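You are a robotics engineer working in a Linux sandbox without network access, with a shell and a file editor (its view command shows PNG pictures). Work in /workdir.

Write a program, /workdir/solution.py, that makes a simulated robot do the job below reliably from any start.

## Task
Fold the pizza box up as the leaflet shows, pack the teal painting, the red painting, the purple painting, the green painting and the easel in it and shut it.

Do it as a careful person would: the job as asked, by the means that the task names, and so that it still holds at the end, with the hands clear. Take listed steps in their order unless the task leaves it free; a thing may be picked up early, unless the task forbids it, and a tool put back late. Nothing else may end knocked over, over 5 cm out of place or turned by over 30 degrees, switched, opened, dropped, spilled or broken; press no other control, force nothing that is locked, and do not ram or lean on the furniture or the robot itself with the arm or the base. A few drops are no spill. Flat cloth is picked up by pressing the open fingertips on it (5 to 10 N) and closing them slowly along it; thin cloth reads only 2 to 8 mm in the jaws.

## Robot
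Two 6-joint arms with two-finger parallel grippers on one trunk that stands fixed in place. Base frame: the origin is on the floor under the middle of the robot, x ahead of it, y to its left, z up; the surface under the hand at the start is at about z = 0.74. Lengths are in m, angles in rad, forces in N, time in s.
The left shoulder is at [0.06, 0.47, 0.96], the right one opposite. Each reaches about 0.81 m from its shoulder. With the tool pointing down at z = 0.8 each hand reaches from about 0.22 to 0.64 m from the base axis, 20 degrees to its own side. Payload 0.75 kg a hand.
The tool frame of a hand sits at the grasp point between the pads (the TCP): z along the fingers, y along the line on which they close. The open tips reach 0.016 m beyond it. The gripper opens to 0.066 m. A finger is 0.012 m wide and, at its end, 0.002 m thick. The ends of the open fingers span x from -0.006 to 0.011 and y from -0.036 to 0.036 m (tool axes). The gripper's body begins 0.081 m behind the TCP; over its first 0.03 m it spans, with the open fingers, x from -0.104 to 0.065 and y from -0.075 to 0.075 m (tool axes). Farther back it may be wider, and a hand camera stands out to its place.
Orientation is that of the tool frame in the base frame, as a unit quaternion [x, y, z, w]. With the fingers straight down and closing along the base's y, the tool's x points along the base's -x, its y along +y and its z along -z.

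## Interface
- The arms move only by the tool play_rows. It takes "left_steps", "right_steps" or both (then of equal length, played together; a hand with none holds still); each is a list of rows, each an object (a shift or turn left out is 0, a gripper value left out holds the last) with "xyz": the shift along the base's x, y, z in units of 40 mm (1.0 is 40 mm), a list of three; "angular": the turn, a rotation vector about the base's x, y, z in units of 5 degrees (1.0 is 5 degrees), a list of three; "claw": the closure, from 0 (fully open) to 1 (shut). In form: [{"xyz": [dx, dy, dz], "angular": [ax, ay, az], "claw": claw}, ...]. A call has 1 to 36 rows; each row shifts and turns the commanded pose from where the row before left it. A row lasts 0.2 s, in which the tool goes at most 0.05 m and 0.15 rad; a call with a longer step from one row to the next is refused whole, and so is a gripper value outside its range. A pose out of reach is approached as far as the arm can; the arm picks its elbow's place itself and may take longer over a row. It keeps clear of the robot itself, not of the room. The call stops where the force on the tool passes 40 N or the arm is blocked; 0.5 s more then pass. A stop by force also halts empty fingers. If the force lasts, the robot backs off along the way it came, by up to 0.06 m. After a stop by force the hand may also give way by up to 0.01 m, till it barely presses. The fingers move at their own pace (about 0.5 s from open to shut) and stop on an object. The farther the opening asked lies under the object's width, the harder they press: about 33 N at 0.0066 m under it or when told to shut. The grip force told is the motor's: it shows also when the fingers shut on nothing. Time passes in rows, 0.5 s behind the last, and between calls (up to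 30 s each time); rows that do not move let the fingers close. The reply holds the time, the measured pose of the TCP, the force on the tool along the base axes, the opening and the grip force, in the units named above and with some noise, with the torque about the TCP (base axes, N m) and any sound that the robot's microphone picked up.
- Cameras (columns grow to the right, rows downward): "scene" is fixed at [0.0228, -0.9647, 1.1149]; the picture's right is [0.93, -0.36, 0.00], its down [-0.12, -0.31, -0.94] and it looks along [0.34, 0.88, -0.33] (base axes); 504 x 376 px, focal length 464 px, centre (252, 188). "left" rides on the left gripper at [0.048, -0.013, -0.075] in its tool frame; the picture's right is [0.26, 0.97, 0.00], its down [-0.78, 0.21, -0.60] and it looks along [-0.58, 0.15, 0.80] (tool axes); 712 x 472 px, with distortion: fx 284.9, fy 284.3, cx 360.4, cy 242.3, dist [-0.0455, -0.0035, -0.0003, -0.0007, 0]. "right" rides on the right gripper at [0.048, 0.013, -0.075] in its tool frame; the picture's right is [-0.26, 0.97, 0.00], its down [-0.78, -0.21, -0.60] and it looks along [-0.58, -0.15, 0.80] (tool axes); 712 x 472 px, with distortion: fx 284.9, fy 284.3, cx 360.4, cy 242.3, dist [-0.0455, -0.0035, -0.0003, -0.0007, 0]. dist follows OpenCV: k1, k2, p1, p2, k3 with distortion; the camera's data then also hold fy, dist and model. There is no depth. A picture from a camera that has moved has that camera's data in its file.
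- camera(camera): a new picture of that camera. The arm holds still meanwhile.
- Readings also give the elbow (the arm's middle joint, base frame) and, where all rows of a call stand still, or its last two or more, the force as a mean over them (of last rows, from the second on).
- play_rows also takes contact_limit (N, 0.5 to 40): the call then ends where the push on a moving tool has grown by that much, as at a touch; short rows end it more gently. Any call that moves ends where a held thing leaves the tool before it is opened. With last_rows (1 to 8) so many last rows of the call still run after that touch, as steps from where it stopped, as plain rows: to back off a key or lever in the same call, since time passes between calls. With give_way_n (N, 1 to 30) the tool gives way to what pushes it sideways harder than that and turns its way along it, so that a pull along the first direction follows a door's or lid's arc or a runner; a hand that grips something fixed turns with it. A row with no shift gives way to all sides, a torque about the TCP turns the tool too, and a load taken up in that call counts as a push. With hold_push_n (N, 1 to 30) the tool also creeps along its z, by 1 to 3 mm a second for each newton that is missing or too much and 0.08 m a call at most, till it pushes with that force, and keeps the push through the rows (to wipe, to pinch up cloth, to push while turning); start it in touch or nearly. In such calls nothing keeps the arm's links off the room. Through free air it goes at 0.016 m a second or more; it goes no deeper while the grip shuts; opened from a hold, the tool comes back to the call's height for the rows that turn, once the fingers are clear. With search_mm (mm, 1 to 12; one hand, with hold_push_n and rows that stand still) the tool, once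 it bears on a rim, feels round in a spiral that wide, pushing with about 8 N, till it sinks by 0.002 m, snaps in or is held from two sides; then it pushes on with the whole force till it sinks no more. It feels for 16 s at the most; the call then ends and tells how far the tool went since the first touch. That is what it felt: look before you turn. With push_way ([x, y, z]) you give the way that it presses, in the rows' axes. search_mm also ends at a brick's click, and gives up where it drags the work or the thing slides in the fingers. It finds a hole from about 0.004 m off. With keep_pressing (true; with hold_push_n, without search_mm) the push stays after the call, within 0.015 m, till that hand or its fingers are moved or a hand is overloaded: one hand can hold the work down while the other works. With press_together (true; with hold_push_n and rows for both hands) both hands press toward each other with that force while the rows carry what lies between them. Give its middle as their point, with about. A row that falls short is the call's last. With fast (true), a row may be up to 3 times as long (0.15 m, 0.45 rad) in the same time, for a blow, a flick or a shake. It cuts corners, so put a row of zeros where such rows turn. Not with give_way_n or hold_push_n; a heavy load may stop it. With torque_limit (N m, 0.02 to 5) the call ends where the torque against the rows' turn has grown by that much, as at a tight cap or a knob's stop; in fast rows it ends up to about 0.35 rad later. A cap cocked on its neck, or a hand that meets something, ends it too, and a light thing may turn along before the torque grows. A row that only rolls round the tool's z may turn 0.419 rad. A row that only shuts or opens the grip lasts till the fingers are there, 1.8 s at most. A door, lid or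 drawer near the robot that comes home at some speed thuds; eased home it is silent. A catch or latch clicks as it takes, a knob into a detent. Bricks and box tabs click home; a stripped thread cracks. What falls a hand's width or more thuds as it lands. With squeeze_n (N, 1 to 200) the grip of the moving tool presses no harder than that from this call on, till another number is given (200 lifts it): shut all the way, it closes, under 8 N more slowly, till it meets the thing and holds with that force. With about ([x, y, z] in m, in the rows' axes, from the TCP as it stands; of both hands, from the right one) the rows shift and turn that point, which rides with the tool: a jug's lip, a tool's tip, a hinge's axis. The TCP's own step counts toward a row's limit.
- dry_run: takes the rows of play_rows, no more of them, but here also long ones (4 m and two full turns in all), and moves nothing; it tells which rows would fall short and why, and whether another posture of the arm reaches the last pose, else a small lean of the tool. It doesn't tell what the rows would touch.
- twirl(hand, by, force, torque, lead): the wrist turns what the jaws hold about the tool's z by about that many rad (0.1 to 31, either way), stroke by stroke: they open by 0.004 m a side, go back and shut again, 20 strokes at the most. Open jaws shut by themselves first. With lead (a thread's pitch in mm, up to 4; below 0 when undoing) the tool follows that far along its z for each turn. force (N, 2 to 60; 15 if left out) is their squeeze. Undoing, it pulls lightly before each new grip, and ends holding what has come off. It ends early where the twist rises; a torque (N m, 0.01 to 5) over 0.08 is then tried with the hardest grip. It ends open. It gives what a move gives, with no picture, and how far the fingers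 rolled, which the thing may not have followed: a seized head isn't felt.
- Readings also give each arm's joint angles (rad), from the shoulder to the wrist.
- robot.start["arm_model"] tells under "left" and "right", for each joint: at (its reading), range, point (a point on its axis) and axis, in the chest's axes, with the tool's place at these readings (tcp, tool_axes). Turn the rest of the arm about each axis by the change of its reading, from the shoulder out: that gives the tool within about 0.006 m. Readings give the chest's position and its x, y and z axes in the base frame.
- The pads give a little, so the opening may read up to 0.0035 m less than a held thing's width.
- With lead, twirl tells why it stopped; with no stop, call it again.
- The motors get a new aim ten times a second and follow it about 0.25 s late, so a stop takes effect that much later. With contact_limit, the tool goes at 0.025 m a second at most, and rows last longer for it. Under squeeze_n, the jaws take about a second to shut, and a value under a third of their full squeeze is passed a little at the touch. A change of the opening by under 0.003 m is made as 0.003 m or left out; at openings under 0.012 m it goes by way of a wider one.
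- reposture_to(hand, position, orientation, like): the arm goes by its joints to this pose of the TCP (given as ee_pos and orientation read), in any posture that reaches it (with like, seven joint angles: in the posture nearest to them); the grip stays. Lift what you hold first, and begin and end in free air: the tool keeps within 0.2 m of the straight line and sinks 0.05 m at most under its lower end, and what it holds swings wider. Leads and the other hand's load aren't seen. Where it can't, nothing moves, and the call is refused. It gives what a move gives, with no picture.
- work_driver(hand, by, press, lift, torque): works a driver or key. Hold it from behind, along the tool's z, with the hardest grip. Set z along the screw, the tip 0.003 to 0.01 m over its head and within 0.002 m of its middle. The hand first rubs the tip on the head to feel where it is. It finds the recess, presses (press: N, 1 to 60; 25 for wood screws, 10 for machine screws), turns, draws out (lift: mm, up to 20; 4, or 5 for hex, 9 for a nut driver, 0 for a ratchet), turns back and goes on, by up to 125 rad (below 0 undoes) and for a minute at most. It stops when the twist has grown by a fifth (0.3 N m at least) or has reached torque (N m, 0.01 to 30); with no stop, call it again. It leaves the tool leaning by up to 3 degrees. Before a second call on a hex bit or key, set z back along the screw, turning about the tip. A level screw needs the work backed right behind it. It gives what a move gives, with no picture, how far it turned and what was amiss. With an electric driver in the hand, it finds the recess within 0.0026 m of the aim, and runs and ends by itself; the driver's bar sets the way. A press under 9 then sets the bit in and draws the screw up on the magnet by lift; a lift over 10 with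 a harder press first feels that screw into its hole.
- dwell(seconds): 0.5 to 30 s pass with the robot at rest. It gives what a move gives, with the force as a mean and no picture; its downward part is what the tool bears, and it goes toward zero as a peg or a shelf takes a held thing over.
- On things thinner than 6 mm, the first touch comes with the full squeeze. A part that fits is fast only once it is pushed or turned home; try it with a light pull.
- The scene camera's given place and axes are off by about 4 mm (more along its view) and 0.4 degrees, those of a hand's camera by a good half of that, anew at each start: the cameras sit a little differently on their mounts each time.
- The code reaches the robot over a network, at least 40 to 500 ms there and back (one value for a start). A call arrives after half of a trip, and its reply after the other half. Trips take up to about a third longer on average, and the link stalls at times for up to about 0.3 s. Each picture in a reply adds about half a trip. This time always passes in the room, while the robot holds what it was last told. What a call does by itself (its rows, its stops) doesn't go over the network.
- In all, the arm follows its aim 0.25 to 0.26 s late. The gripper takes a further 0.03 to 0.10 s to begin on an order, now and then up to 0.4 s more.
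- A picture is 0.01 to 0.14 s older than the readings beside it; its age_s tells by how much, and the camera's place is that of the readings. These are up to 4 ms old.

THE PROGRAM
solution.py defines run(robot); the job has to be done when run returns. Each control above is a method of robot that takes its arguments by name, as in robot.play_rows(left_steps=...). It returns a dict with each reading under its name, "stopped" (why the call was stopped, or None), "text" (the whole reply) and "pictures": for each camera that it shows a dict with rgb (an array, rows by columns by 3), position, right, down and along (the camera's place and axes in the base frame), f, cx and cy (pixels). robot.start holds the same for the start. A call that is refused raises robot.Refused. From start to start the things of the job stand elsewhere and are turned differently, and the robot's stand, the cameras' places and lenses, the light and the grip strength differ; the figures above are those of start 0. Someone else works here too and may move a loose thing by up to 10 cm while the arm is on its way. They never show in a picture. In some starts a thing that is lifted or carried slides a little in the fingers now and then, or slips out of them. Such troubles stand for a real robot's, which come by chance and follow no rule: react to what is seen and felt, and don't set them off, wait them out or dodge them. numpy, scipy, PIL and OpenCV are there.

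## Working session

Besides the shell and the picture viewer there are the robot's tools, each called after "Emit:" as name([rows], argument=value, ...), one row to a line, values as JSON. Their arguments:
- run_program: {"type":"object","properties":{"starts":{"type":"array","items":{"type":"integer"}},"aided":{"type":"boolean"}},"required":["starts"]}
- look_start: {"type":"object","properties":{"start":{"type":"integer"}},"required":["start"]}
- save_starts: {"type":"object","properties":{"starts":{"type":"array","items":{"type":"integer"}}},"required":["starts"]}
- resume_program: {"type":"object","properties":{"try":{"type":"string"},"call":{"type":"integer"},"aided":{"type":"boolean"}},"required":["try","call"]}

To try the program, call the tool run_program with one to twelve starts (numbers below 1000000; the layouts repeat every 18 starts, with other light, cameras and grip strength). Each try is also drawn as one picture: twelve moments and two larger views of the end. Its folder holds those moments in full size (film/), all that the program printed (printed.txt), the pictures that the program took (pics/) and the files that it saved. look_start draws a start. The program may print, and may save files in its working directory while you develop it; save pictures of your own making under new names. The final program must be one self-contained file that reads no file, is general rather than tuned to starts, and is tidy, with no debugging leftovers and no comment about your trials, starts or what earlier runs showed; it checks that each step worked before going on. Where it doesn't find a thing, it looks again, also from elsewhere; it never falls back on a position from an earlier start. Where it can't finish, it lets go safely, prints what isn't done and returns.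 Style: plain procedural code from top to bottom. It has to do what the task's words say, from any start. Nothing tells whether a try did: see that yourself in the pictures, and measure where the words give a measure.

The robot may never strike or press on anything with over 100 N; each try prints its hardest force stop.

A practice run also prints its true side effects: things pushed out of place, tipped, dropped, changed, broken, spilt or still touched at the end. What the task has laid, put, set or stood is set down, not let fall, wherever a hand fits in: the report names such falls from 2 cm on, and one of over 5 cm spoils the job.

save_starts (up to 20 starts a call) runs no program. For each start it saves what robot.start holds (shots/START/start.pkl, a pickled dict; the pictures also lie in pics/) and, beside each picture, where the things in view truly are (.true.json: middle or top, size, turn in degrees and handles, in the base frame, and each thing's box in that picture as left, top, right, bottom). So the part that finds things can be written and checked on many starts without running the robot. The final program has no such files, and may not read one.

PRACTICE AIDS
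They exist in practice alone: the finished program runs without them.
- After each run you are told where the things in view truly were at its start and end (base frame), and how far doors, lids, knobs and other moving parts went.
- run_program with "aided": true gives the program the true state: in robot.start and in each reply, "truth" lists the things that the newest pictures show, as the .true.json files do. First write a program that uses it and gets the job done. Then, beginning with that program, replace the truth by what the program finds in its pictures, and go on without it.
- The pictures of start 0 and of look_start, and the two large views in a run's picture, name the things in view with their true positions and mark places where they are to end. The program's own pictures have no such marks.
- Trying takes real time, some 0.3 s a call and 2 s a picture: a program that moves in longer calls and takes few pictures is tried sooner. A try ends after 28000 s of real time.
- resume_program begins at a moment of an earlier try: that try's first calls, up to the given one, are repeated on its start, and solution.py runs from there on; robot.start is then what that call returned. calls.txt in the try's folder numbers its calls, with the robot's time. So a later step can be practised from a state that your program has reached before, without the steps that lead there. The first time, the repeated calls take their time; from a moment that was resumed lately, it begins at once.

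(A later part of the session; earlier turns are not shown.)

```bash
cd /workdir; cat src/a_core.py src/dev.py dev/y1.py
```

```text
"""Fold a pizza box from its flat blank, pack four paintings and an easel in it, and shut it."""
from types import SimpleNamespace

import cv2
import numpy as np
from scipy.ndimage import map_coordinates
from scipy.optimize import least_squares
from scipy.spatial.distance import cdist
from scipy.spatial.transform import Rotation

HANDS = ("left", "right")
JOINTS = [0, 1, 3, 4, 5, 6]     # the third of the seven listed joints is a dummy
TABLE = 0.74
TIP = 0.0152                    # the fingertips lie this far beyond the TCP
JAW = 0.066
EX, EY, EZ = np.eye(3)
DOWN = np.diag([-1.0, 1.0, -1.0])
BODY_X = 0.185                  # the hands have to stay ahead of the robot's body
BOARD = np.array([0.3, 0.22, 0.009])
LEAFLET_X = 0.53                # beyond this the leaflet stands, leaning back
HULL = np.array([[0, 78, -72], [0, -78, -72], [0, 78, -96], [0, -78, -96], [60, 0, -75], [-104, 0, -120], [0, 0, 15]]) / 1000
# Balls that cover a hand: middle in the tool frame, radius.
BALLS = np.array([[4, 0, 2, 14], [0, 0, -35, 32], [0, 55, -84, 30], [0, -55, -84, 30], [0, 0, -84, 32], [52, 0, -82, 28],
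                  [-50, 0, -120, 32], [-82, 0, -120, 30], [0, 0, -130, 42], [0, 0, -190, 45]]) / 1000


class Failed(Exception):
    """A step could not be done."""


# ---------------------------------------------------------------- rotations

def turn(axis, angle):
    """Rotation matrix about a unit axis (angle in rad)."""
    x, y, z = axis
    c, s = np.cos(angle), np.sin(angle)
    k = 1 - c
    return np.array([[c + x * x * k, x * y * k - z * s, x * z * k + y * s],
                     [y * x * k + z * s, c + y * y * k, y * z * k - x * s],
                     [z * x * k - y * s, z * y * k + x * s, c + z * z * k]])


def deg(axis, angle):
    return turn(axis, np.radians(angle))


def from_vec(vec):
    angle = np.linalg.norm(vec)
    return turn(np.asarray(vec) / angle, angle) if angle > 1e-12 else np.eye(3)


def to_vec(rot):
    vec = 0.5 * np.array([rot[2, 1] - rot[1, 2], rot[0, 2] - rot[2, 0], rot[1, 0] - rot[0, 1]])
    sine, cosine = np.linalg.norm(vec), 0.5 * (np.trace(rot) - 1)
    if cosine < -0.9:
        return Rotation.from_matrix(rot).as_rotvec()
    return vec * (np.arctan2(sine, cosine) / sine) if sine > 1e-12 else vec


def nearest_rotation(matrix):
    u, _, vt = np.linalg.svd(matrix)
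    return u @ vt


def unit(vec):
    return np.asarray(vec, float) / np.linalg.norm(vec)


def mm(*values):
    return np.array(values, float) / 1000


# ---------------------------------------------------------------- arm model

# The tool rests short of its command: per joint by friction (against the last motion) and by sag.
# Parameters: command offset (6), friction (6), sag per N m (4), friction per N m (2).
LAG_GUESS = 1e-3 * np.array([0, 0, 0, 0, 0, 0, 2.4, 4, 8.3, 2.2, 3.6, 2.6, -2.1, -2.4, -11, -6, 1.25, -0.55])
LAG_SPREAD = 1e-3 * np.array([4, 4, 4, 10, 10, 10, 1, 2.5, 2.5, 1, 1.5, 1, 0.4, 0.6, 3, 2, 0.3, 0.3])
# The readings are off by joint zeros (6) and flex per N m (2); the camera by its mount (3 + 3).
FLAW_GUESS = np.r_[np.zeros(6), -0.0008, -0.0014, np.zeros(6)]
FLAW_SPREAD = np.r_[0.01, 0.015, 0.015, 0.04, 0.04, 0.05, 0.0006, 0.001, [0.002] * 3, [0.004] * 3]
STIFFNESS = np.array([215, 215, 200, 45, 48, 35.0])     # N m / rad


def make_arm(start, hand):
    model = start["arm_model"][hand]
    chest, origin = np.array(start["chest axes"]).T, np.array(start["chest position"])
    axes = np.array(model["axis"])[JOINTS] @ chest.T
    arm = SimpleNamespace(
        hand=hand, at=np.array(model["at"])[JOINTS], limits=np.array(model["range"])[JOINTS],
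        points=np.array(model["point"])[JOINTS] @ chest.T + origin,
        axes=axes / np.linalg.norm(axes, axis=1)[:, None], tcp=chest @ model["tcp"] + origin,
        tool=nearest_rotation(chest @ np.array(model["tool_axes"]).T),
        flaw=FLAW_GUESS.copy(), lag=LAG_GUESS.copy(), lag_cov=np.diag(LAG_SPREAD ** 2), side=np.zeros(6),
        aim=None, anchor=None)
    read_arm(arm, start)
    arm.command = command_for(arm, arm.q)
    arm.claw = 1 - arm.opening / JAW
    return arm


def chain(arm, q):
    """TCP position and rotation, and each joint's point and axis, at these joint angles."""
    rot, shift, points, axes = np.eye(3), np.zeros(3), [], []
    for point, axis, angle in zip(arm.points, arm.axes, q - arm.at):
        points.append(rot @ point + shift)
        axes.append(rot @ axis)
        rot = rot @ turn(axis, angle)
        shift = points[-1] - rot @ point
    return rot @ arm.tcp + shift, rot @ arm.tool, np.array(points), np.array(axes)


def jacobian(pos, points, axes):
    return np.vstack([np.cross(axes, pos - points).T, axes.T])


def solve_joints(arm, pos, rot, q):
    """Joint angles near q for a pose, and what is left of the pose error."""
    for _ in range(50):
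        p, r, points, axes = chain(arm, q)
        error = np.r_[pos - p, to_vec(rot @ r.T)]
        if np.abs(error).max() < 2e-5:
            break
        jac = jacobian(p, points, axes)
        step = np.linalg.solve(jac.T @ jac + 1e-5 * np.eye(6), jac.T @ error)
        q = np.clip(q + step * min(1, 0.3 / np.abs(step).max()), *arm.limits.T)
    return q, np.abs(error).max()


def weight_torques(arm, q):
    pos, rot, points, axes = chain(arm, q)
    torques = np.zeros(6)
    for count, centre, mass in ((2, (points[1] + points[2]) / 2, 0.8), (3, (points[2] + points[4]) / 2, 0.9),
                                (6, pos - 0.13 * rot[:, 2], 1.0)):
        lever = centre - points[:count]
        torques[:count] += 9.81 * mass * (axes[:count, 1] * lever[:, 0] - axes[:count, 0] * lever[:, 1])
    return torques


def joint_error(flaw, torques):
    """True joint angles less the read ones."""
    return flaw[:6] + np.r_[0, flaw[6:8] * (torques[1:3] - [7.0, 4.0]), 0, 0, 0]


def read_arm(arm, reply):
    hand = arm.hand
    arm.read = np.array(reply[hand + "_ee_pos"]), Rotation.from_quat(reply[hand + "_orientation"]).as_matrix()
    arm.q = solve_joints(arm, *arm.read, np.array(reply[hand + "_joint angles"])[JOINTS])[0]
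    arm.opening = reply[hand + "_opening"]
    arm.force = np.array(reply[hand + "_ft_force"])


def true_joints(arm):
    return arm.q + joint_error(arm.flaw, weight_torques(arm, arm.q))


def true_pose(arm):
    return chain(arm, true_joints(arm))[:2]


def lag_terms(arm, q, side):
    """Matrix from the lag parameters to the command's lead over the pose (position, rotation)."""
    pos, rot, points, axes = chain(arm, q)
    jac, torques = jacobian(pos, points, axes), weight_torques(arm, q)
    offset = np.eye(6)
    offset[3:, 3:] = rot
    return pos, rot, jac, np.hstack([offset, jac * side, (jac * torques)[:, 1:5], (jac * side * np.abs(torques))[:, 1:3]])


def command_for(arm, q, wrench=np.zeros(6)):
    """The command for a pose. While the tool presses, friction is not allowed for, so that the force stays steady."""
    pos, rot, jac, terms = lag_terms(arm, q, arm.side * max(1 - np.linalg.norm(wrench[:3]) / 8, 0))
    lead = terms @ arm.lag + jac @ (jac.T @ wrench / STIFFNESS)
    return pos + lead[:3], from_vec(lead[3:]) @ rot


def friction_at(arm, tip, a, b):
    """The force that the joints' friction takes from a fingertip that stands still while the tool turns from a to b."""
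    q = solve_joints(arm, a.pos, a.rot, posture_for(arm, a.pos, a.rot))[0]
    side = np.clip((solve_joints(arm, b.pos, b.rot, q)[0] - q) / 0.02, -1, 1)
    lead = side * (arm.lag[6:12] + np.r_[0, arm.lag[16:] * np.abs(weight_torques(arm, q)[1:3]), 0, 0, 0])
    jac = jacobian(tip, *chain(arm, q)[2:])[:3]
    return np.linalg.solve(jac / STIFFNESS @ jac.T, jac @ lead)


def learn_lag(arm):
    """Kalman update of the lag model from a move that ended in free air."""
    pos, rot, _, terms = lag_terms(arm, arm.q, arm.side)
    lead = np.r_[arm.command[0] - pos, to_vec(arm.command[1] @ rot.T)]
    cov = arm.lag_cov + np.diag(np.r_[[0.0005] * 3, [0.001] * 3, np.zeros(12)] ** 2)
    spread = terms @ cov @ terms.T + np.diag(np.r_[[0.0006] * 3, [0.0025] * 3] ** 2)
    surprise = lead - terms @ arm.lag
    if surprise @ np.linalg.solve(spread, surprise) > 60:
        cov = cov + np.diag(np.r_[surprise[:3], [np.linalg.norm(surprise[3:])] * 3, np.zeros(12)] ** 2)
        spread = terms @ cov @ terms.T + np.diag(np.r_[[0.0006] * 3, [0.0025] * 3] ** 2)
    gain = cov @ terms.T @ np.linalg.inv(spread)
    arm.lag = arm.lag + gain @ surprise
    arm.lag_cov = cov - gain @ terms @ cov


# ---------------------------------------------------------------- motion

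def take_reply(job, reply):
    job.reply = reply
    for arm in job.arms.values():
        read_arm(arm, reply)
    return reply


def pose(pos, rot, opening=None, wrench=np.zeros(6)):
    """A point of a path: true TCP pose, jaw opening, and the force and torque that the tool is to exert."""
    return SimpleNamespace(pos=np.array(pos, float), rot=rot, opening=opening, wrench=wrench)


def commands_along(arm, path):
    """Commanded poses that make the true tool follow a path, with friction and sag allowed for."""
    q_true, anchor, commands = true_joints(arm), arm.anchor if arm.aim else arm.q, []
    for point in path:
        q_true, miss = solve_joints(arm, point.pos, point.rot, q_true)
        if miss > 0.003:
            raise Failed("the %s arm cannot reach %s" % (arm.hand, np.round(point.pos, 3)))
        q = q_true - joint_error(arm.flaw, weight_torques(arm, q_true))
        reverse = (q - anchor) * arm.side < -0.0015
        onward = ((q - anchor) * arm.side > 0) | ((arm.side == 0) & (np.abs(q - anchor) > 0.0015))
        arm.side = np.where(reverse | onward, np.sign(q - anchor), arm.side)
        anchor = np.where(reverse | onward, q, anchor)
        commands.append((*command_for(arm, q, point.wrench), point.opening))
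    arm.aim, arm.anchor = path[-1], anchor
    return commands


def play(job, paths, free=True, **options):
    """Plays one path per hand, a row per point. free: the tools end touching nothing stiff."""
    count = max(len(path) for path in paths.values())
    commands = {hand: commands_along(job.arms[hand], path + path[-1:] * (count - len(path)))
                for hand, path in paths.items()}
    rows = {hand: [] for hand in paths}
    for index in range(count):
        steps = {}
        for hand in paths:
            arm, (pos, rot, opening) = job.arms[hand], commands[hand][index]
            claw = arm.claw if opening is None else float(np.clip(1 - opening / JAW, 0, 1))
            steps[hand] = pos - arm.command[0], to_vec(rot @ arm.command[1].T), claw
            arm.command, arm.claw = (pos, rot), claw
        parts = 1 + int(max(max(np.linalg.norm(s) / 0.048, np.linalg.norm(t) / 0.145) for s, t, _ in steps.values()))
        for hand, (shift, spin, claw) in steps.items():
            rows[hand] += [{"xyz": (shift / 0.04 / parts).tolist(),
                            "angular": (np.degrees(spin) / 5 / parts).tolist(), "claw": claw}] * parts
    total = len(rows[next(iter(rows))])
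    for first in range(0, total, 36):
        steps = {hand + "_steps": hand_rows[first:first + 36] for hand, hand_rows in rows.items()}
        reply = take_reply(job, job.robot.play_rows(**steps, **options))
        if reply["stopped"] or "out of reach" in reply["text"]:
            for hand in paths:
                arm = job.arms[hand]
                arm.side, arm.aim = np.zeros(6), None
                arm.command, arm.claw = command_for(arm, arm.q), 1 - arm.opening / JAW
                arm.lag_cov[:6, :6] += np.diag(LAG_SPREAD[:6] ** 2)
            return False
    if free:
        for hand in paths:
            learn_lag(job.arms[hand])
            job.arms[hand].aim = None
    return True


def between(a, b, step, ease=False):
    """Points from a (left out) to b, at most step metres or 6 * step rad apart."""
    spin = to_vec(b.rot @ a.rot.T)
    size = max(np.linalg.norm(b.pos - a.pos) / step, np.linalg.norm(spin) / min(6 * step, 0.13),
               np.linalg.norm(b.wrench[:3] - a.wrench[:3]) / (1500 * step))
    jaws = a.opening is not None and b.opening is not None
    if jaws:
        size = max(size, abs(b.opening - a.opening) / (2 * step))
    shares = list(np.linspace(0, 1, int(size) + 2)[1:])
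    if ease and size > 1:
        shares[-1:] = [1 - 0.4 * shares[0], 1 - 0.1 * shares[0], 1]
    return [pose(a.pos + t * (b.pos - a.pos), from_vec(t * spin) @ a.rot,
                 a.opening + t * (b.opening - a.opening) if jaws else b.opening, a.wrench + t * (b.wrench - a.wrench))
            for t in shares]


def path_through(job, hand, points, step, start=None):
    last, path = start or job.arms[hand].aim or pose(*true_pose(job.arms[hand])), []
    for index, point in enumerate(points):
        path += between(last, point, step, ease=index == len(points) - 1 and step > 0.008)
        last = point
    return path


def move(job, hand, *points, step=0.025, free=True, start=None, **options):
    """Straight moves through the given points."""
    return play(job, {hand: path_through(job, hand, points, step, start)}, free, **options)


def settle(job, hand, point, tolerance=0.0008):
    """Corrects what is left of the position error in free air."""
    for _ in range(3):
        if np.linalg.norm(true_pose(job.arms[hand])[0] - point.pos) < tolerance:
            break
        play(job, {hand: [point] * 2})


def posture_for(arm, pos, rot):
    """A first guess of the joints for a pose: elbow up, wrist bent down."""
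    wrist = pos - 0.2 * rot[:, 2] - arm.points[1]
    q = np.array([np.arctan2(wrist[1], wrist[0]) * arm.axes[0, 2], 0.4, 1.4, 0.0, 1.2, 0.0])
    reached = chain(arm, q)[1]
    lean = np.cross(reached[:, 2], rot[:, 2])
    spin = to_vec(rot @ (from_vec(lean) @ reached).T)
    q[5] = np.clip(spin @ rot[:, 2] * np.sign(chain(arm, q)[3][5] @ reached[:, 2]), -3, 3)
    return q


def balls_of(arm, q):
    """Middles and radii of balls that cover a hand and its forearm."""
    pos, rot, points, _ = chain(arm, q)
    forearm = points[4] + np.linspace(0, 1, 6)[:, None] * (points[2] - points[4])
    return np.vstack([pos + BALLS[:, :3] @ rot.T, forearm]), np.r_[BALLS[:, 3], [0.045] * 6]


def balls_now(job, hand):
    return balls_of(job.arms[hand], true_joints(job.arms[hand]))


def gap_between(a, b):
    return (cdist(a[0], b[0]) - a[1][:, None] - b[1][None]).min()


def ease_of(arm, points, other=None):
    """The least room (rad) along a path to a joint limit, a singular posture, the robot's body or the other
    arm's balls; below 0: no way."""
    q, room = posture_for(arm, points[0].pos, points[0].rot), 0.5
    for point in points[:1] + [p for a, b in zip(points, points[1:]) for p in between(a, b, 0.03)]:
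        q, miss = solve_joints(arm, point.pos, point.rot, q)
        if miss > 0.001:
            return -1 - miss
        gap = (point.pos + HULL @ point.rot.T)[:, 0].min() - BODY_X
        if other:
            gap = min(gap, gap_between(balls_of(arm, q), other) / 2)
        room = min(room, (q - arm.limits[:, 0]).min(), (arm.limits[:, 1] - q).min(), q[2] - 0.4, abs(q[4]) - 0.15, 20 * gap)
    return room


# ---------------------------------------------------------------- dev helpers
import pickle, base64, time
np.set_printoptions(suppress=True, precision=1, linewidth=220)
NAMES = {"front wall": "front", "wall top": "top", "inner wall": "inner", "back wall": "back", "lid": "lid", "lid flap": "flap"}
for _a, _b in (("left", "far"), ("right", "near")):
    for _c, _d in (("side", "side"), ("front ear", "front ear"), ("back ear", "back ear"), ("lid wing", "wing")):
        NAMES[_a + " " + _c] = _b + " " + _d
DEV = SimpleNamespace(stops=0, max_stops=1, calls=0, log=[], truth={}, fresh={}, views=[], job=None)

def note_truth(reply):
    if "truth" in reply:
        DEV.fresh = {t["name"]: t for t in reply["truth"]}
        DEV.truth.update(DEV.fresh)

def true_place():
    b = DEV.truth["pizza box"]
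    return np.r_[b["centre"][:2], np.radians(b["yaw"] % 360 - 180)]

def true_folds():
    return {NAMES[n[10:]]: t["now"] for n, t in DEV.fresh.items() if "now" in t}

def tstr():
    if "pizza box" not in DEV.truth: return ""
    b = DEV.truth["pizza box"]
    sh = lambda n: "".join(w[0] for w in n.split()) if " " in n else n
    return "box %.0f %.0f %.0f yaw %.0f tilt %s | " % (*(np.array(b["centre"]) * 1e3), b["yaw"] % 360 - 180, b["tilt"]) + " ".join("%s=%.0f" % (sh(n), v) for n, v in sorted(true_folds().items()) if abs(v) > 0.5)

def wrap(robot):
    def mk(name):
        def call(**kw):
            r = getattr(robot, name)(**kw)
            DEV.calls += 1
            note_truth(r)
            if r.get("stopped"):
                print("  STOP", DEV.calls, r["stopped"][:90]); DEV.stops += 1
                if DEV.stops > DEV.max_stops: raise SystemExit
            for line in r["text"].split("\n"):
                if name != "dry_run" and any(w in line.lower() for w in ("sound","hear","short","click","micro","thud","crack","snap")): print("  TXT", DEV.calls, line[:200])
            DEV.log.append((DEV.calls, name, {k: v for k, v in r.items() if k not in ("pictures", "text", "truth")},
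                            {h: (a.command, a.side.copy(), a.lag.copy()) for h, a in DEV.job.arms.items()} if DEV.job else None))
            return r
        return call
    note_truth(robot.start)
    return SimpleNamespace(start=robot.start, Refused=robot.Refused, **{n: mk(n) for n in ("play_rows", "camera", "dwell", "dry_run", "reposture_to")})

def checkpoint(job, name):
    auto_ck(job)
    print("CHECKPOINT", name, "call", DEV.calls, "t %.0f" % job.reply["time_s"], tstr())

def restore(robot):
    d, DEV.calls, tr = pickle.loads(base64.b64decode(CK))
    DEV.truth = {**tr, **DEV.truth}
    job = SimpleNamespace(**d, robot=robot, matches=[])
    if "left_ee_pos" in robot.start: take_reply(job, robot.start)
    DEV.job = job
    for a in job.arms.values():
        if not hasattr(a, "anchor"): a.aim = a.anchor = None
    return job

DEV.cks = {}
def auto_ck(job):
    DEV.cks[DEV.calls] = pickle.dumps(({k: v for k, v in vars(job).items() if k not in ("robot", "reply", "matches", "views")}, DEV.calls, DEV.truth))
_play = play
def play(job, *a, **k):
    DEV.job = job
    r = _play(job, *a, **k); auto_ck(job)
    return r

def dump():
    pickle.dump(DEV.cks, open("cks.pkl", "wb"))
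    pickle.dump(DEV.log, open("log.pkl", "wb"))
    pickle.dump(DEV.views, open("views.pkl", "wb"))

def tipbox(job, hand):
    p, r = true_pose(job.arms[hand]); R, t = box_frame(job.place)
    return R.T @ (p + TIP * r[:, 2] - t) * 1e3

def say(job, tag, hand="right"):
    a = job.arms[hand]
    print(DEV.calls, tag, "tip", tipbox(job, hand), "op %.1f" % (a.opening * 1e3), "F", box_frame(job.place)[0].T @ a.force, tstr())

_look = look
def look(job, camera):
    v = _look(job, camera); auto_ck(job)
    DEV.views.append(dict(call=DEV.calls, camera=camera, rgb=v.rgb, lens=v.lens, dist=v.dist, pos=v.pos, rot=v.rot, truth=dict(DEV.truth), fresh=list(DEV.fresh),
                          place=getattr(job, "place", None), folds=dict(getattr(job, "folds", {})), hands={h: (*true_pose(a), a.opening) for h, a in job.arms.items()}))
    return v

def relocate_flat(job, h, target=(0,0,0)):
    v = look(job, h); m = match_blank(v, job.place, sure=True)
    def f(x):
        R, t = box_frame(x); return ((project(v, m.local @ R.T + t)[0] - m.target) * m.normals).sum(axis=1)
    job.place = least_squares(f, job.place, x_scale=[1, 1, 5]).x
def leanof(job,h,out,up):
    r=true_pose(job.arms[h])[1]; return np.degrees(np.arctan2(r[:,2]@out,-r[:,2]@up))
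def tips(job,h):
    p, r = true_pose(job.arms[h]); R, t = box_frame(job.place); o=job.arms[h].opening
    return [R.T @ (p + r@[TIP_X,s*o/2,TIP] - t) * 1e3 for s in (-1,1)]
def say2(job,tag,h='right'):
    a=job.arms[h]; t=tips(job,h)
    print(DEV.calls, tag, t[0], t[1], "op %.1f gf %.1f" % (a.opening * 1e3, job.reply[h+'_finger_force']), "F", box_frame(job.place)[0].T @ a.force, tstr().replace('tilt 0 ',''))

def run(robot):
    try: experiment(restore(wrap(robot)) if CK else make_job(wrap(robot)))
    except (Failed, SystemExit) as e: print("FAILED", e)
    finally: dump()

def true_state(job):
    folds = dict(job.folds); folds.update({NAMES[n[10:]]: t["now"] for n, t in DEV.truth.items() if "now" in t})
    seen = [("floor" if n == "pizza box" else NAMES[n[10:]], t["centre"]) for n, t in DEV.fresh.items() if n == "pizza box" or "now" in t]
    names = {n for n, _ in seen} | {"floor"}
    def whole(n): return n == "floor" or (n in names and whole(PANELS[n].parent))
    seen = [(n, c) for n, c in seen if whole(n)]
    def f(x):
        fr = panel_frames(x, folds)
        return np.r_[np.concatenate([(fr[n][0] @ np.r_[(PANELS[n].outline.min(0) + PANELS[n].outline.max(0)) / 2, 0.0015] + fr[n][1])[:2] - c[:2] for n, c in seen] + [[]]), (x - true_place()) * [0.3, 0.3, 0.03]]
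    return least_squares(f, true_place()).x, folds
def set_gauge(job):
    job.gauge = true_state(job)[0], np.array(job.place)
def gauged(job):
    (t0, c0), (t, folds) = job.gauge, true_state(job)
    return np.r_[c0[:2] + turn(EZ, c0[2] - t0[2])[:2, :2] @ (t[:2] - t0[:2]), t[2] + c0[2] - t0[2]], folds
def report(job, tag, fit, free):
    if "pizza box" not in DEV.truth or not hasattr(job, "gauge"):
        print(DEV.calls, tag, fit.place * [1e3, 1e3, 57.3], "n%d s%.2f" % (fit.count, fit.share), {k: round(fit.folds[k]) for k in free or {}}); return
    place, folds = gauged(job); DEV.views[-1]["true"] = place, folds
    print(DEV.calls, tag, "%.0f %.0f y%.0f" % tuple(fit.place * [1e3, 1e3, 57.3]), "err", (fit.place - place) * [1e3, 1e3, 57.3], "n%d s%.2f d%.1f" % (fit.count, fit.share, fit.doubt[:2].max() * 1e3),
          " ".join("%s %.0f/%.0f" % ("".join(w[0] for w in k.split()), fit.folds[k], folds[k]) for k in free or {}))
def say2(job,tag,h='right'):
    a=job.arms[h]; p, r = true_pose(a); R, t = box_frame(gauged(job)[0] if "pizza box" in DEV.truth and hasattr(job, "gauge") else job.place)
    t=[R.T @ (p + r@[TIP_X,s*a.opening/2,TIP] - t) * 1e3 for s in (-1,1)]
    f=lambda v: " ".join("%.0f" % x for x in v[:2]) + " %.1f" % v[2]
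    print(DEV.calls, tag, "[%s][%s] op%.0f gf%.0f F[%.0f %.0f %.0f]" % (f(t[0]), f(t[1]), a.opening * 1e3, job.reply[h+'_finger_force'], *(R.T @ a.force)), tstr().replace('tilt 0 ','').replace('box ',''))
TIP_X=0.004

def tstr():
    if "pizza box" not in DEV.truth: return ""
    b = DEV.truth["pizza box"]; f=dict.fromkeys(CREASES,0); f.update({NAMES[n[10:]]: t["now"] for n, t in DEV.truth.items() if "now" in t})
    return "%.0f %.0f y%.0f t%s | " % (*(np.array(b["centre"][:2]) * 1e3), b["yaw"] % 360 - 180, b["tilt"]) + " ".join(
        k + ",".join("%.0f" % f[n] for n in names) for k, names in (("s",("far side","near side")),("fe",("far front ear","near front ear")),("be",("far back ear","near back ear")),("F",("front","top","inner")),("w",("far wing","near wing","flap")),("L",("back","lid"))) if any(abs(f[n])>0.5 for n in names) and not (k in ("s","fe","F") and f["inner"]>85 and abs(f["top"]-90)<3))

def tell(job,tag,left,right):
    place,f=gauged(job); j=moved(job,place); L=job.arms['left']; Rr=job.arms['right']; R=box_frame(place)[0]
    c=fingertip(j,'left',left[0]); a=f['back']+f['lid']; d=c-on_lid(f['back'],f['lid'],0.174); B=fingertip(j,'right',right[0])
    e=on_lid(f['back'],f['lid'],0.174)+0.0407*ray(180-a-f['flap'])
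    print(DEV.calls,tag,'b%.0f a%.0f f%.0f rho%.0f gap%.1f'%(f['back'],a,f['flap'],1e3*d@ray(180-a-f['flap']),1e3*d@ray(270-a-f['flap'])-1.5),'c',c*1e3,'e',e*1e3,'B',B*1e3,'FL',(R.T@L.force)[1:],'FR',(R.T@Rr.force)[1:],'box',1e3*(place-job.place)[:2],'t',DEV.truth['pizza box']['tilt'])
def experiment(job):
    DEV.max_stops=6; t0=time.time()
    survey(job); look(job,'scene'); set_gauge(job); checkpoint(job,'cal')
    print('gauge',(job.gauge[1]-job.gauge[0])*[1e3,1e3,57.3],'matches',[m.view.camera[0] for _,m in job.matches],'cpu %.0f'%time.process_time(), DEV.truth.get('mini painting board'))
    fold_sides(job); checkpoint(job,'sides')
    fold_ears(job); checkpoint(job,'ears')
    fold_front(job); checkpoint(job,'front')
```

```bash
cd /workdir; cat src/b_box.py src/b_track.py
```

```text
# ---------------------------------------------------------------- the box

# Box frame: origin on the table under the middle of the floor, y toward the slotted front wall, z up.
# Each panel: parent, a point of its crease, the crease's axis, its outline in the flat blank (mm),
# and which edges of the outline are cut. "far" is +x, "near" is -x.
CARD = 0.003


def make_panels():
    def whole(half):
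        return half + [(-x, y) for x, y in half[::-1]]

    panels = {
        "floor": (None, (0, 0), (1, 0), whole([(96.5, -91.5), (96.5, 91.5)]), ()),
        "front": ("floor", (0, 91.5), (1, 0), whole([(98, 91.5), (98, 139.6)]), (0, 2)),
        "top": ("front", (0, 139.6), (1, 0), whole([(93.8, 139.6), (93.8, 146.3)]), (0, 2)),
        "inner": ("top", (0, 146.3), (1, 0), whole([(93.8, 146.3), (91.1, 192.6), (70, 192.6), (69, 195.6),
                                                    (36, 195.6), (35, 192.6)]), tuple(range(11))),
        "back": ("floor", (0, -91.5), (-1, 0), whole([(96.5, -139.6), (96.5, -91.5)]), (0, 2)),
        "lid": ("back", (0, -139.6), (-1, 0), whole([(93.3, -313.6), (93.3, -139.6)]), ()),
        "flap": ("lid", (0, -313.6), (-1, 0), whole([(76, -354.3), (87.8, -313.6)]), (0, 2, 3))}
    for sign, name in ((1, "far"), (-1, "near")):
        for part, parent, point, axis, outline, cut in (
                ("side", "floor", (96.5, 0), (0, -sign), [(96.5, -88.2), (144.7, -88.2), (144.7, 88.2), (96.5, 88.2)], (1,)),
                ("front ear", name + " side", (0, 88.2), (1, 0),
                 [(99.1, 88.2), (142.8, 88.2), (142.8, 128.3), (132.9, 148.2), (99.1, 148.2)], (1, 2, 3, 4)),
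                ("back ear", name + " side", (0, -88.2), (-1, 0),
                 [(99.4, -88.2), (142.9, -88.2), (142.9, -124.2), (133, -144), (99.4, -144)], (1, 2, 3, 4)),
                ("wing", "lid", (93.3, 0), (0, -sign), [(93.3, -306.9), (132.5, -291.7), (132.5, -190.3), (120, -166.9),
                                                        (110, -154.5), (101, -148.6), (93.3, -146.6)], (0, 1, 2, 3, 4, 5))):
            panels[name + " " + part] = (parent, (sign * point[0], point[1]), axis,
                                         [(sign * x, y) for x, y in outline], cut)
    made = {}
    for name, (parent, point, axis, outline, cut) in panels.items():
        outline = np.array(outline, float) / 1000
        along = np.roll(outline, -1, axis=0) - outline
        sense = np.sign(np.sum(outline[:, 0] * along[:, 1] - outline[:, 1] * along[:, 0]))
        outward = sense * np.c_[along[:, 1], -along[:, 0]] / np.linalg.norm(along, axis=1)[:, None]
        made[name] = SimpleNamespace(parent=parent, pivot=np.r_[mm(*point), CARD / 2], axis=np.r_[axis, 0.0],
                                     outline=outline, outward=outward, cut=cut)
    return made


PANELS = make_panels()
CREASES = [name for name in PANELS if name != "floor"]


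def box_frame(place):
    """Rotation and origin of the box frame for a place (x, y, yaw)."""
    return turn(EZ, place[2]), np.r_[place[:2], TABLE]


def panel_frames(place, folds):
    """For each panel the rotation and shift that take flat-blank points to the base frame (folds in degrees)."""
    frames = {"floor": box_frame(place)}
    for name in CREASES:
        panel = PANELS[name]
        rot, shift = frames[panel.parent]
        folded = rot @ deg(panel.axis, folds[name])
        frames[name] = folded, shift + (rot - folded) @ panel.pivot
    return frames


def edge_samples(name, edges, spacing):
    """Points along edges of a panel's outline, and the outward direction at each."""
    panel, points, outward = PANELS[name], [np.zeros((0, 2))], [np.zeros((0, 2))]
    for index in edges:
        a, b = panel.outline[index], panel.outline[(index + 1) % len(panel.outline)]
        count = int(np.linalg.norm(b - a) / spacing)
        if count >= 2:
            points.append(a + (np.arange(count)[:, None] + 1) / (count + 1) * (b - a))
            outward.append(np.tile(panel.outward[index], (count, 1)))
    return np.vstack(points), np.vstack(outward)


def blank_outline():
    """Samples of the flat blank's outer outline (the narrow slits left out)."""
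    parts = [edge_samples(name, panel.cut[:-1] if "ear" in name else panel.cut, 0.004)
             for name, panel in PANELS.items() if name not in ("front", "top", "back")]
    return np.vstack([part[0] for part in parts]), np.vstack([part[1] for part in parts])


# ---------------------------------------------------------------- pictures

def project(view, points, rot=None, pos=None):
    """Pixels of base-frame points, and whether each lies within the lens's field."""
    local = (points - (view.pos if pos is None else pos)) @ (view.rot if rot is None else rot)
    depth = np.maximum(local[..., 2], 1e-4)
    x, y = local[..., 0] / depth, local[..., 1] / depth
    k1, k2, p1, p2, k3 = view.dist
    r2 = np.minimum(x * x + y * y, 3.6)
    gain = 1 + r2 * (k1 + r2 * (k2 + r2 * k3))
    u = (x * gain + 2 * p1 * x * y + p2 * (r2 + 2 * x * x)) * view.lens[0, 0] + view.lens[0, 2]
    v = (y * gain + p1 * (r2 + 2 * y * y) + 2 * p2 * x * y) * view.lens[1, 1] + view.lens[1, 2]
    height, width = view.rgb.shape[:2]
    seen = (local[..., 2] > 0.01) & (r2 < 3.5) & (u > 0) & (v > 0) & (u < width - 1) & (v < height - 1)
    return np.stack([u, v], axis=-1), seen


def sample(image, pixels, outside=np.nan):
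    return map_coordinates(image, [pixels[..., 1], pixels[..., 0]], order=1, cval=outside)


def camera_pose(arm, view, flaw):
    """Where a hand's camera truly was, for given flaws of the arm."""
    pos, rot = chain(arm, view.q + joint_error(flaw, view.torques))[:2]
    return rot @ from_vec(flaw[11:14]) @ view.mount[0], pos + rot @ (view.mount[1] + flaw[8:11])


def make_view(job, camera, picture):
    rgb = np.asarray(picture["rgb"])[..., :3]
    smooth = cv2.GaussianBlur(rgb.astype(np.float32), (0, 0), 0.7)
    total = smooth.sum(axis=2)
    view = SimpleNamespace(
        camera=camera, rgb=rgb, smooth=smooth, light=total / 3, warmth=(smooth[..., 0] - smooth[..., 2]) / (total + 30),
        lens=np.array([[picture["f"], 0, picture["cx"]], [0, picture.get("fy", picture["f"]), picture["cy"]], [0, 0, 1]]),
        dist=np.array(picture.get("dist", [0] * 5), float), pos=np.array(picture["position"], float),
        rot=nearest_rotation(np.array([picture["right"], picture["down"], picture["along"]], float).T))
    black = (view.light < 75) & (view.warmth < 0.06)
    view.hidden = cv2.dilate(cv2.morphologyEx(black.astype(np.uint8), cv2.MORPH_OPEN, np.ones((5, 5))),
                             np.ones((5, 5))).astype(np.float32)
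    if camera in job.arms:
        arm = job.arms[camera]
        view.q, view.torques = arm.q.copy(), weight_torques(arm, arm.q)
        view.mount = arm.read[1].T @ view.rot, arm.read[1].T @ (view.pos - arm.read[0])
        view.rot, view.pos = camera_pose(arm, view, arm.flaw)
    return view


def look(job, camera):
    return make_view(job, camera, job.robot.camera(camera=camera)["pictures"][camera])


def top_down(view, image, xs, ys, height):
    """An image resampled on a level plane: rows along the base's x, columns along its y."""
    grid = np.stack([*np.meshgrid(xs, ys, indexing="ij"), np.full((len(xs), len(ys)), height)], axis=-1)
    pixels, seen = project(view, grid)
    pixels = pixels.astype(np.float32)
    seen &= cv2.remap(view.hidden, pixels[..., 0], pixels[..., 1], cv2.INTER_LINEAR) < 0.5
    return cv2.remap(image, pixels[..., 0], pixels[..., 1], cv2.INTER_LINEAR), seen


def warm_share(view, warmth):
    """From -1 for the grey of the table to 1 for the brown of card or wood."""
    return np.clip((warmth - np.percentile(view.warmth[view.hidden == 0], 25) - 0.08) / 0.03, -1, 1)


def search_flat(views, outlines, box=None):
    """Coarse place of a flat brown shape: it is matched against the brown areas on the table, those of the box left out."""
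    cell = 0.006
    xs, ys = np.arange(-0.25, 1.15, cell), np.arange(-1.1, 0.95, cell)
    grid, votes = np.stack(np.meshgrid(xs, ys, indexing="ij"), axis=-1), np.zeros((len(xs), len(ys)), np.float32)
    for view in views:
        warmth, seen = top_down(view, view.warmth, xs, ys, TABLE)
        votes += (seen & (np.linalg.norm(grid - view.pos[:2], axis=2) < 0.55)) * warm_share(view, warmth)
    if box is not None:
        covered = np.zeros(votes.shape, np.uint8)
        covered[tuple(np.round((box[:, :2] - grid[0, 0]) / cell).astype(int).T)] = 1
        votes[(cv2.dilate(covered, np.ones((5, 5))) > 0) | (grid[..., 0] < BODY_X)] = -0.3
    votes, best = np.clip(votes, -1, 1), (-np.inf, None)
    for yaw in np.radians(np.arange(-180, 180, 3)):
        shape = np.zeros((141, 141), np.uint8)
        for outline in outlines:
            corners = outline @ turn(EZ, yaw)[:2, :2].T / cell + 70
            cv2.fillPoly(shape, [np.round(corners[:, ::-1]).astype(np.int32)], 1)
        template = 2.0 * shape - cv2.dilate(shape, np.ones((11, 11)))
        score = cv2.matchTemplate(votes, template.astype(np.float32), cv2.TM_CCORR) / np.abs(template).sum()
        row, column = np.unravel_index(score.argmax(), score.shape)
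        if score.max() > best[0]:
            best = score.max(), np.array([xs[row + 70], ys[column + 70], yaw])
    return best


def find_edges(view, pixels, normals, reach):
    """Along each normal, the offset of the strongest step from card to table, and whether there is one."""
    offsets = np.arange(-reach - 2, reach + 2.01, 0.5)
    line = pixels[:, None] + offsets[None, :, None] * normals[:, None]
    profile = np.where(sample(view.hidden, line, 1) > 0, np.nan, sample(view.warmth, line))
    drop, offsets = np.nan_to_num(profile[:, :-4] - profile[:, 4:]), offsets[2:-2]
    peak = np.clip((drop * (1 - 0.3 * np.abs(offsets) / reach)).argmax(axis=1), 1, len(offsets) - 2)
    before, at, after = (drop[np.arange(len(peak)), peak + shift] for shift in (-1, 0, 1))
    fine = 0.5 * np.clip(0.5 * (before - after) / np.minimum(before - 2 * at + after, -1e-9), -1, 1)
    return offsets[peak] + fine, (at > 0.025) & (before > 0) & (after > 0)


def edge_normals(view, points, along, outward, rot=None, pos=None):
    """Pixels of edge points, unit normals of the edges in the picture (outward), and which are in view."""
    pixels, seen = project(view, points, rot, pos)
    tangent = project(view, points + 0.001 * along, rot, pos)[0] - pixels
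    normals = np.c_[tangent[:, 1], -tangent[:, 0]] / (np.linalg.norm(tangent, axis=1)[:, None] + 1e-9)
    facing = ((project(view, points + 0.001 * outward, rot, pos)[0] - pixels) * normals).sum(axis=1)
    return pixels, normals * np.where(facing < 0, -1, 1)[:, None], seen


def register_blank(view, place, reaches, nudge=(0, 0, 0)):
    """Fits the camera's pose to the flat blank's outline; returns the matched edges and their share."""
    flat, flat_out = blank_outline()
    box_rot, box_pos = box_frame(place)
    outward = np.c_[flat_out, np.zeros(len(flat))] @ box_rot.T
    rot, pos = from_vec(nudge) @ view.rot, view.pos
    for reach in reaches:
        facing = ((pos - box_pos - np.c_[flat, np.zeros(len(flat))] @ box_rot.T) * outward).sum(axis=1) > 0
        local = np.c_[flat, np.where(facing, 0, CARD)]
        points = local @ box_rot.T + box_pos
        pixels, normals, seen = edge_normals(view, points, np.cross(EZ, outward), outward, rot, pos)
        seen &= sample(view.hidden, pixels, 1) == 0
        offsets, found = find_edges(view, pixels, normals, reach)
        found &= seen
        target = (pixels + offsets[:, None] * normals)[found]

        def misses(x):
            r, p = from_vec(x[:3]) @ rot, pos + x[3:]
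            edges = ((project(view, points[found], r, p)[0] - target) * normals[found]).sum(axis=1)
            return np.r_[edges, (p - view.pos) * reach / 0.06, to_vec(r @ view.rot.T) * reach / 0.3]

        fit = least_squares(misses, np.zeros(6), loss="cauchy", f_scale=reach / 4, x_scale=[1, 1, 1, 0.3, 0.3, 0.3],
                            max_nfev=12)
        rot, pos = from_vec(fit.x[:3]) @ rot, pos + fit.x[3:]
    good = np.abs(fit.fun[:-6]) < 1.0
    return SimpleNamespace(view=view, local=local[found][good], target=target[good], normals=normals[found][good],
                           count=good.sum(), share=good.sum() / max(seen.sum(), 1))


def match_blank(view, place, sure):
    """register_blank from several first guesses; None if the outline is not there."""
    best = register_blank(view, place, (12, 8, 5, 3) if sure else (40, 30, 20, 12, 8, 5, 3))
    for nudge in np.vstack([np.zeros(3), 0.07 * np.eye(3), -0.07 * np.eye(3)]):
        if best.share > 0.75:
            break
        other = register_blank(view, place, (40, 30, 20, 12, 8, 5, 3), nudge)
        best = other if other.count > best.count else best
    return best if best.share > 0.55 and best.count > 50 else None


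def fit_flaws(job):
    """Joint zeros, flex and camera mounts of both arms, and the blank's places, from all matched outlines."""
    arms = [job.arms[hand] for hand in HANDS]
    first = np.r_[arms[0].flaw, arms[1].flaw, np.ravel(job.places)]

    def misses(x):
        flaws, rows = dict(zip(HANDS, x[:28].reshape(2, 14))), []
        for index, match in job.matches:
            view, (box_rot, box_pos) = match.view, box_frame(x[28:].reshape(-1, 3)[index])
            rot, pos = camera_pose(job.arms[view.camera], view, flaws[view.camera])
            pixels = project(view, match.local @ box_rot.T + box_pos, rot, pos)[0]
            rows.append(((pixels - match.target) * match.normals).sum(axis=1) * np.sqrt(12 / match.count))
        return np.concatenate(rows + [(flaw - FLAW_GUESS) / FLAW_SPREAD for flaw in flaws.values()]
                              + [(x[28:] - first[28:]) / 0.1])

    x = least_squares(misses, first, x_scale=np.r_[FLAW_SPREAD, FLAW_SPREAD, [0.01] * (len(first) - 28)], max_nfev=10).x
    arms[0].flaw, arms[1].flaw = x[:14], x[14:28]
    job.places = list(x[28:].reshape(-1, 3))
    job.place = job.places[-1]


# ---------------------------------------------------------------- following the box as it is folded

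def make_rim():
    """Samples of all panels' edges on both faces: panel number, point and direction in the flat blank."""
    parts = []
    for number, name in enumerate(PANELS):
        points, outward = edge_samples(name, range(len(PANELS[name].outline)), 0.005)
        parts += [np.c_[np.full(len(points), number), points, np.full(len(points), face), outward[:, ::-1] * [1, -1], 0 * points[:, 0]]
                  for face in (0, CARD)]
    rim = np.vstack(parts)
    return SimpleNamespace(panel=rim[:, 0].astype(int), local=rim[:, 1:4], along=rim[:, 4:])


def make_raster():
    """The flat blank in cells of half a millimetre, each holding its panel's number."""
    raster = np.full((1600, 1600), -1, np.int16)
    for number, panel in enumerate(PANELS.values()):
        cv2.fillPoly(raster, [np.round(panel.outline[:, ::-1] * 2000 + 800).astype(np.int32)], number)
    return raster


def make_skin():
    """Samples all over the panels: panel number and point in the flat blank."""
    rows, columns = np.nonzero(RASTER[::24, ::24] >= 0)
    inside = np.c_[rows * 0.012 - 0.4, columns * 0.012 - 0.4, np.full(len(rows), CARD / 2)]
    return SimpleNamespace(panel=RASTER[::24, ::24][rows, columns], local=inside)


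RIM, RASTER = make_rim(), make_raster()
SKIN = make_skin()


def stacked_frames(place, folds):
    frames = panel_frames(place, folds)
    return np.array([frames[name][0] for name in PANELS]), np.array([frames[name][1] for name in PANELS])


def placed(samples, frames, chosen=slice(None)):
    """Base-frame points of samples of the blank."""
    panel = samples.panel[chosen]
    return np.einsum("nij,nj->ni", frames[0][panel], samples.local[chosen]) + frames[1][panel]


def meets_box(frames, origin, rays):
    hit = np.zeros(rays.shape[:-1], bool)
    for number, (rot, shift) in enumerate(zip(*frames)):
        start, ways = (origin - shift) @ rot, rays @ rot
        for face in (0, CARD):
            far = (face - start[2]) / np.where(np.abs(ways[..., 2]) < 1e-6, 1e-6, ways[..., 2])
            cells = np.clip((start[:2] + far[..., None] * ways[..., :2]) * 2000 + 800.5, 0, 1599).astype(int)
            hit |= (far > 0) & (RASTER[cells[..., 0], cells[..., 1]] == number)
    return hit


def silhouette(view, frames):
    """The rim samples that bound the box in a picture: their numbers, pixels and outward normals."""
    points = placed(RIM, frames)
    pixels, seen = project(view, points)
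    chosen = np.flatnonzero(seen & (sample(view.hidden, pixels, 1) == 0))
    rays, along = points[chosen] - view.pos, np.einsum("nij,nj->ni", frames[0][RIM.panel[chosen]], RIM.along[chosen])
    rays /= np.linalg.norm(rays, axis=1)[:, None]
    aside = np.cross(rays, along)
    size = np.linalg.norm(aside, axis=1)
    aside /= size[:, None] + 1e-9
    hit = meets_box(frames, view.pos, rays + np.array([-0.018, -0.003, 0.003, 0.018])[:, None, None] * aside)
    keep = (hit[0] == hit[1]) & (hit[1] != hit[2]) & (hit[2] == hit[3]) & (size > 0.3)
    outward = aside * np.where(hit[1], 1, -1)[:, None]
    return (chosen[keep], *edge_normals(view, points[chosen[keep]], along[keep], outward[keep])[:2])


def fit_box(views, place, folds, free, reaches):
    """Fits the box's place, and the folds named in free (with their spreads), to its outline in the pictures."""
    first, spread = np.r_[place, [folds[name] for name in free]], np.r_[0.03, 0.03, 0.15, list(free.values())]

    def state(x):
        x = first + x * spread
        return x[:3], {**folds, **dict(zip(free, x[3:]))}

    def misses(x):
        frames = stacked_frames(*state(x))
        return np.concatenate([((project(view, placed(RIM, frames, chosen))[0] - target) * normals).sum(axis=1)
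                               for view, chosen, target, normals in edges] + [x * reach / 2])

    x = np.zeros(len(first))
    for reach in reaches:
        frames, edges, expected = stacked_frames(*state(x)), [], 0
        for view in views:
            chosen, pixels, normals = silhouette(view, frames)
            offsets, found = find_edges(view, pixels, normals, reach)
            edges.append((view, chosen[found], (pixels + offsets[:, None] * normals)[found], normals[found]))
            expected += len(chosen)
        fit = least_squares(misses, x, loss="cauchy", f_scale=reach / 4, max_nfev=8)
        x = fit.x
    count = np.sum(np.abs(fit.fun[:-len(x)]) < 1.3)
    doubt = 3 * spread * np.sqrt(np.diag(np.linalg.inv(fit.jac.T @ fit.jac + 9 * np.eye(len(x)))))
    return SimpleNamespace(place=state(x)[0], folds=state(x)[1], count=count, share=count / max(expected, 1),
                           score=count - 0.6 * (expected - count), doubt=doubt)


def likely_places(views, place, folds):
    """The places near a place at which the box would cover the most brown and the least grey in the pictures."""
    skin, options = placed(SKIN, stacked_frames(np.zeros(3), folds), slice(0, None, 2)), []
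    shifts = np.mgrid[-0.14:0.141:0.014, -0.14:0.141:0.014, 0:1].reshape(3, -1).T + np.r_[place[:2], 0]
    votes = [np.where(view.hidden > 0, 0, 2 * warm_share(view, view.warmth) - 1) for view in views]
    for yaw in place[2] + np.radians(np.arange(-42, 43, 7)):
        points, score = shifts[:, None] + skin @ turn(EZ, yaw).T, 0
        for view, vote in zip(views, votes):
            pixels, seen = project(view, points)
            score = score + (seen * sample(vote, pixels, 0)).sum(axis=1)
        options.append((score.max(), *shifts[score.argmax(), :2], yaw))
    return [np.array(option[1:]) for option in sorted(options, reverse=True)[:3]]
```

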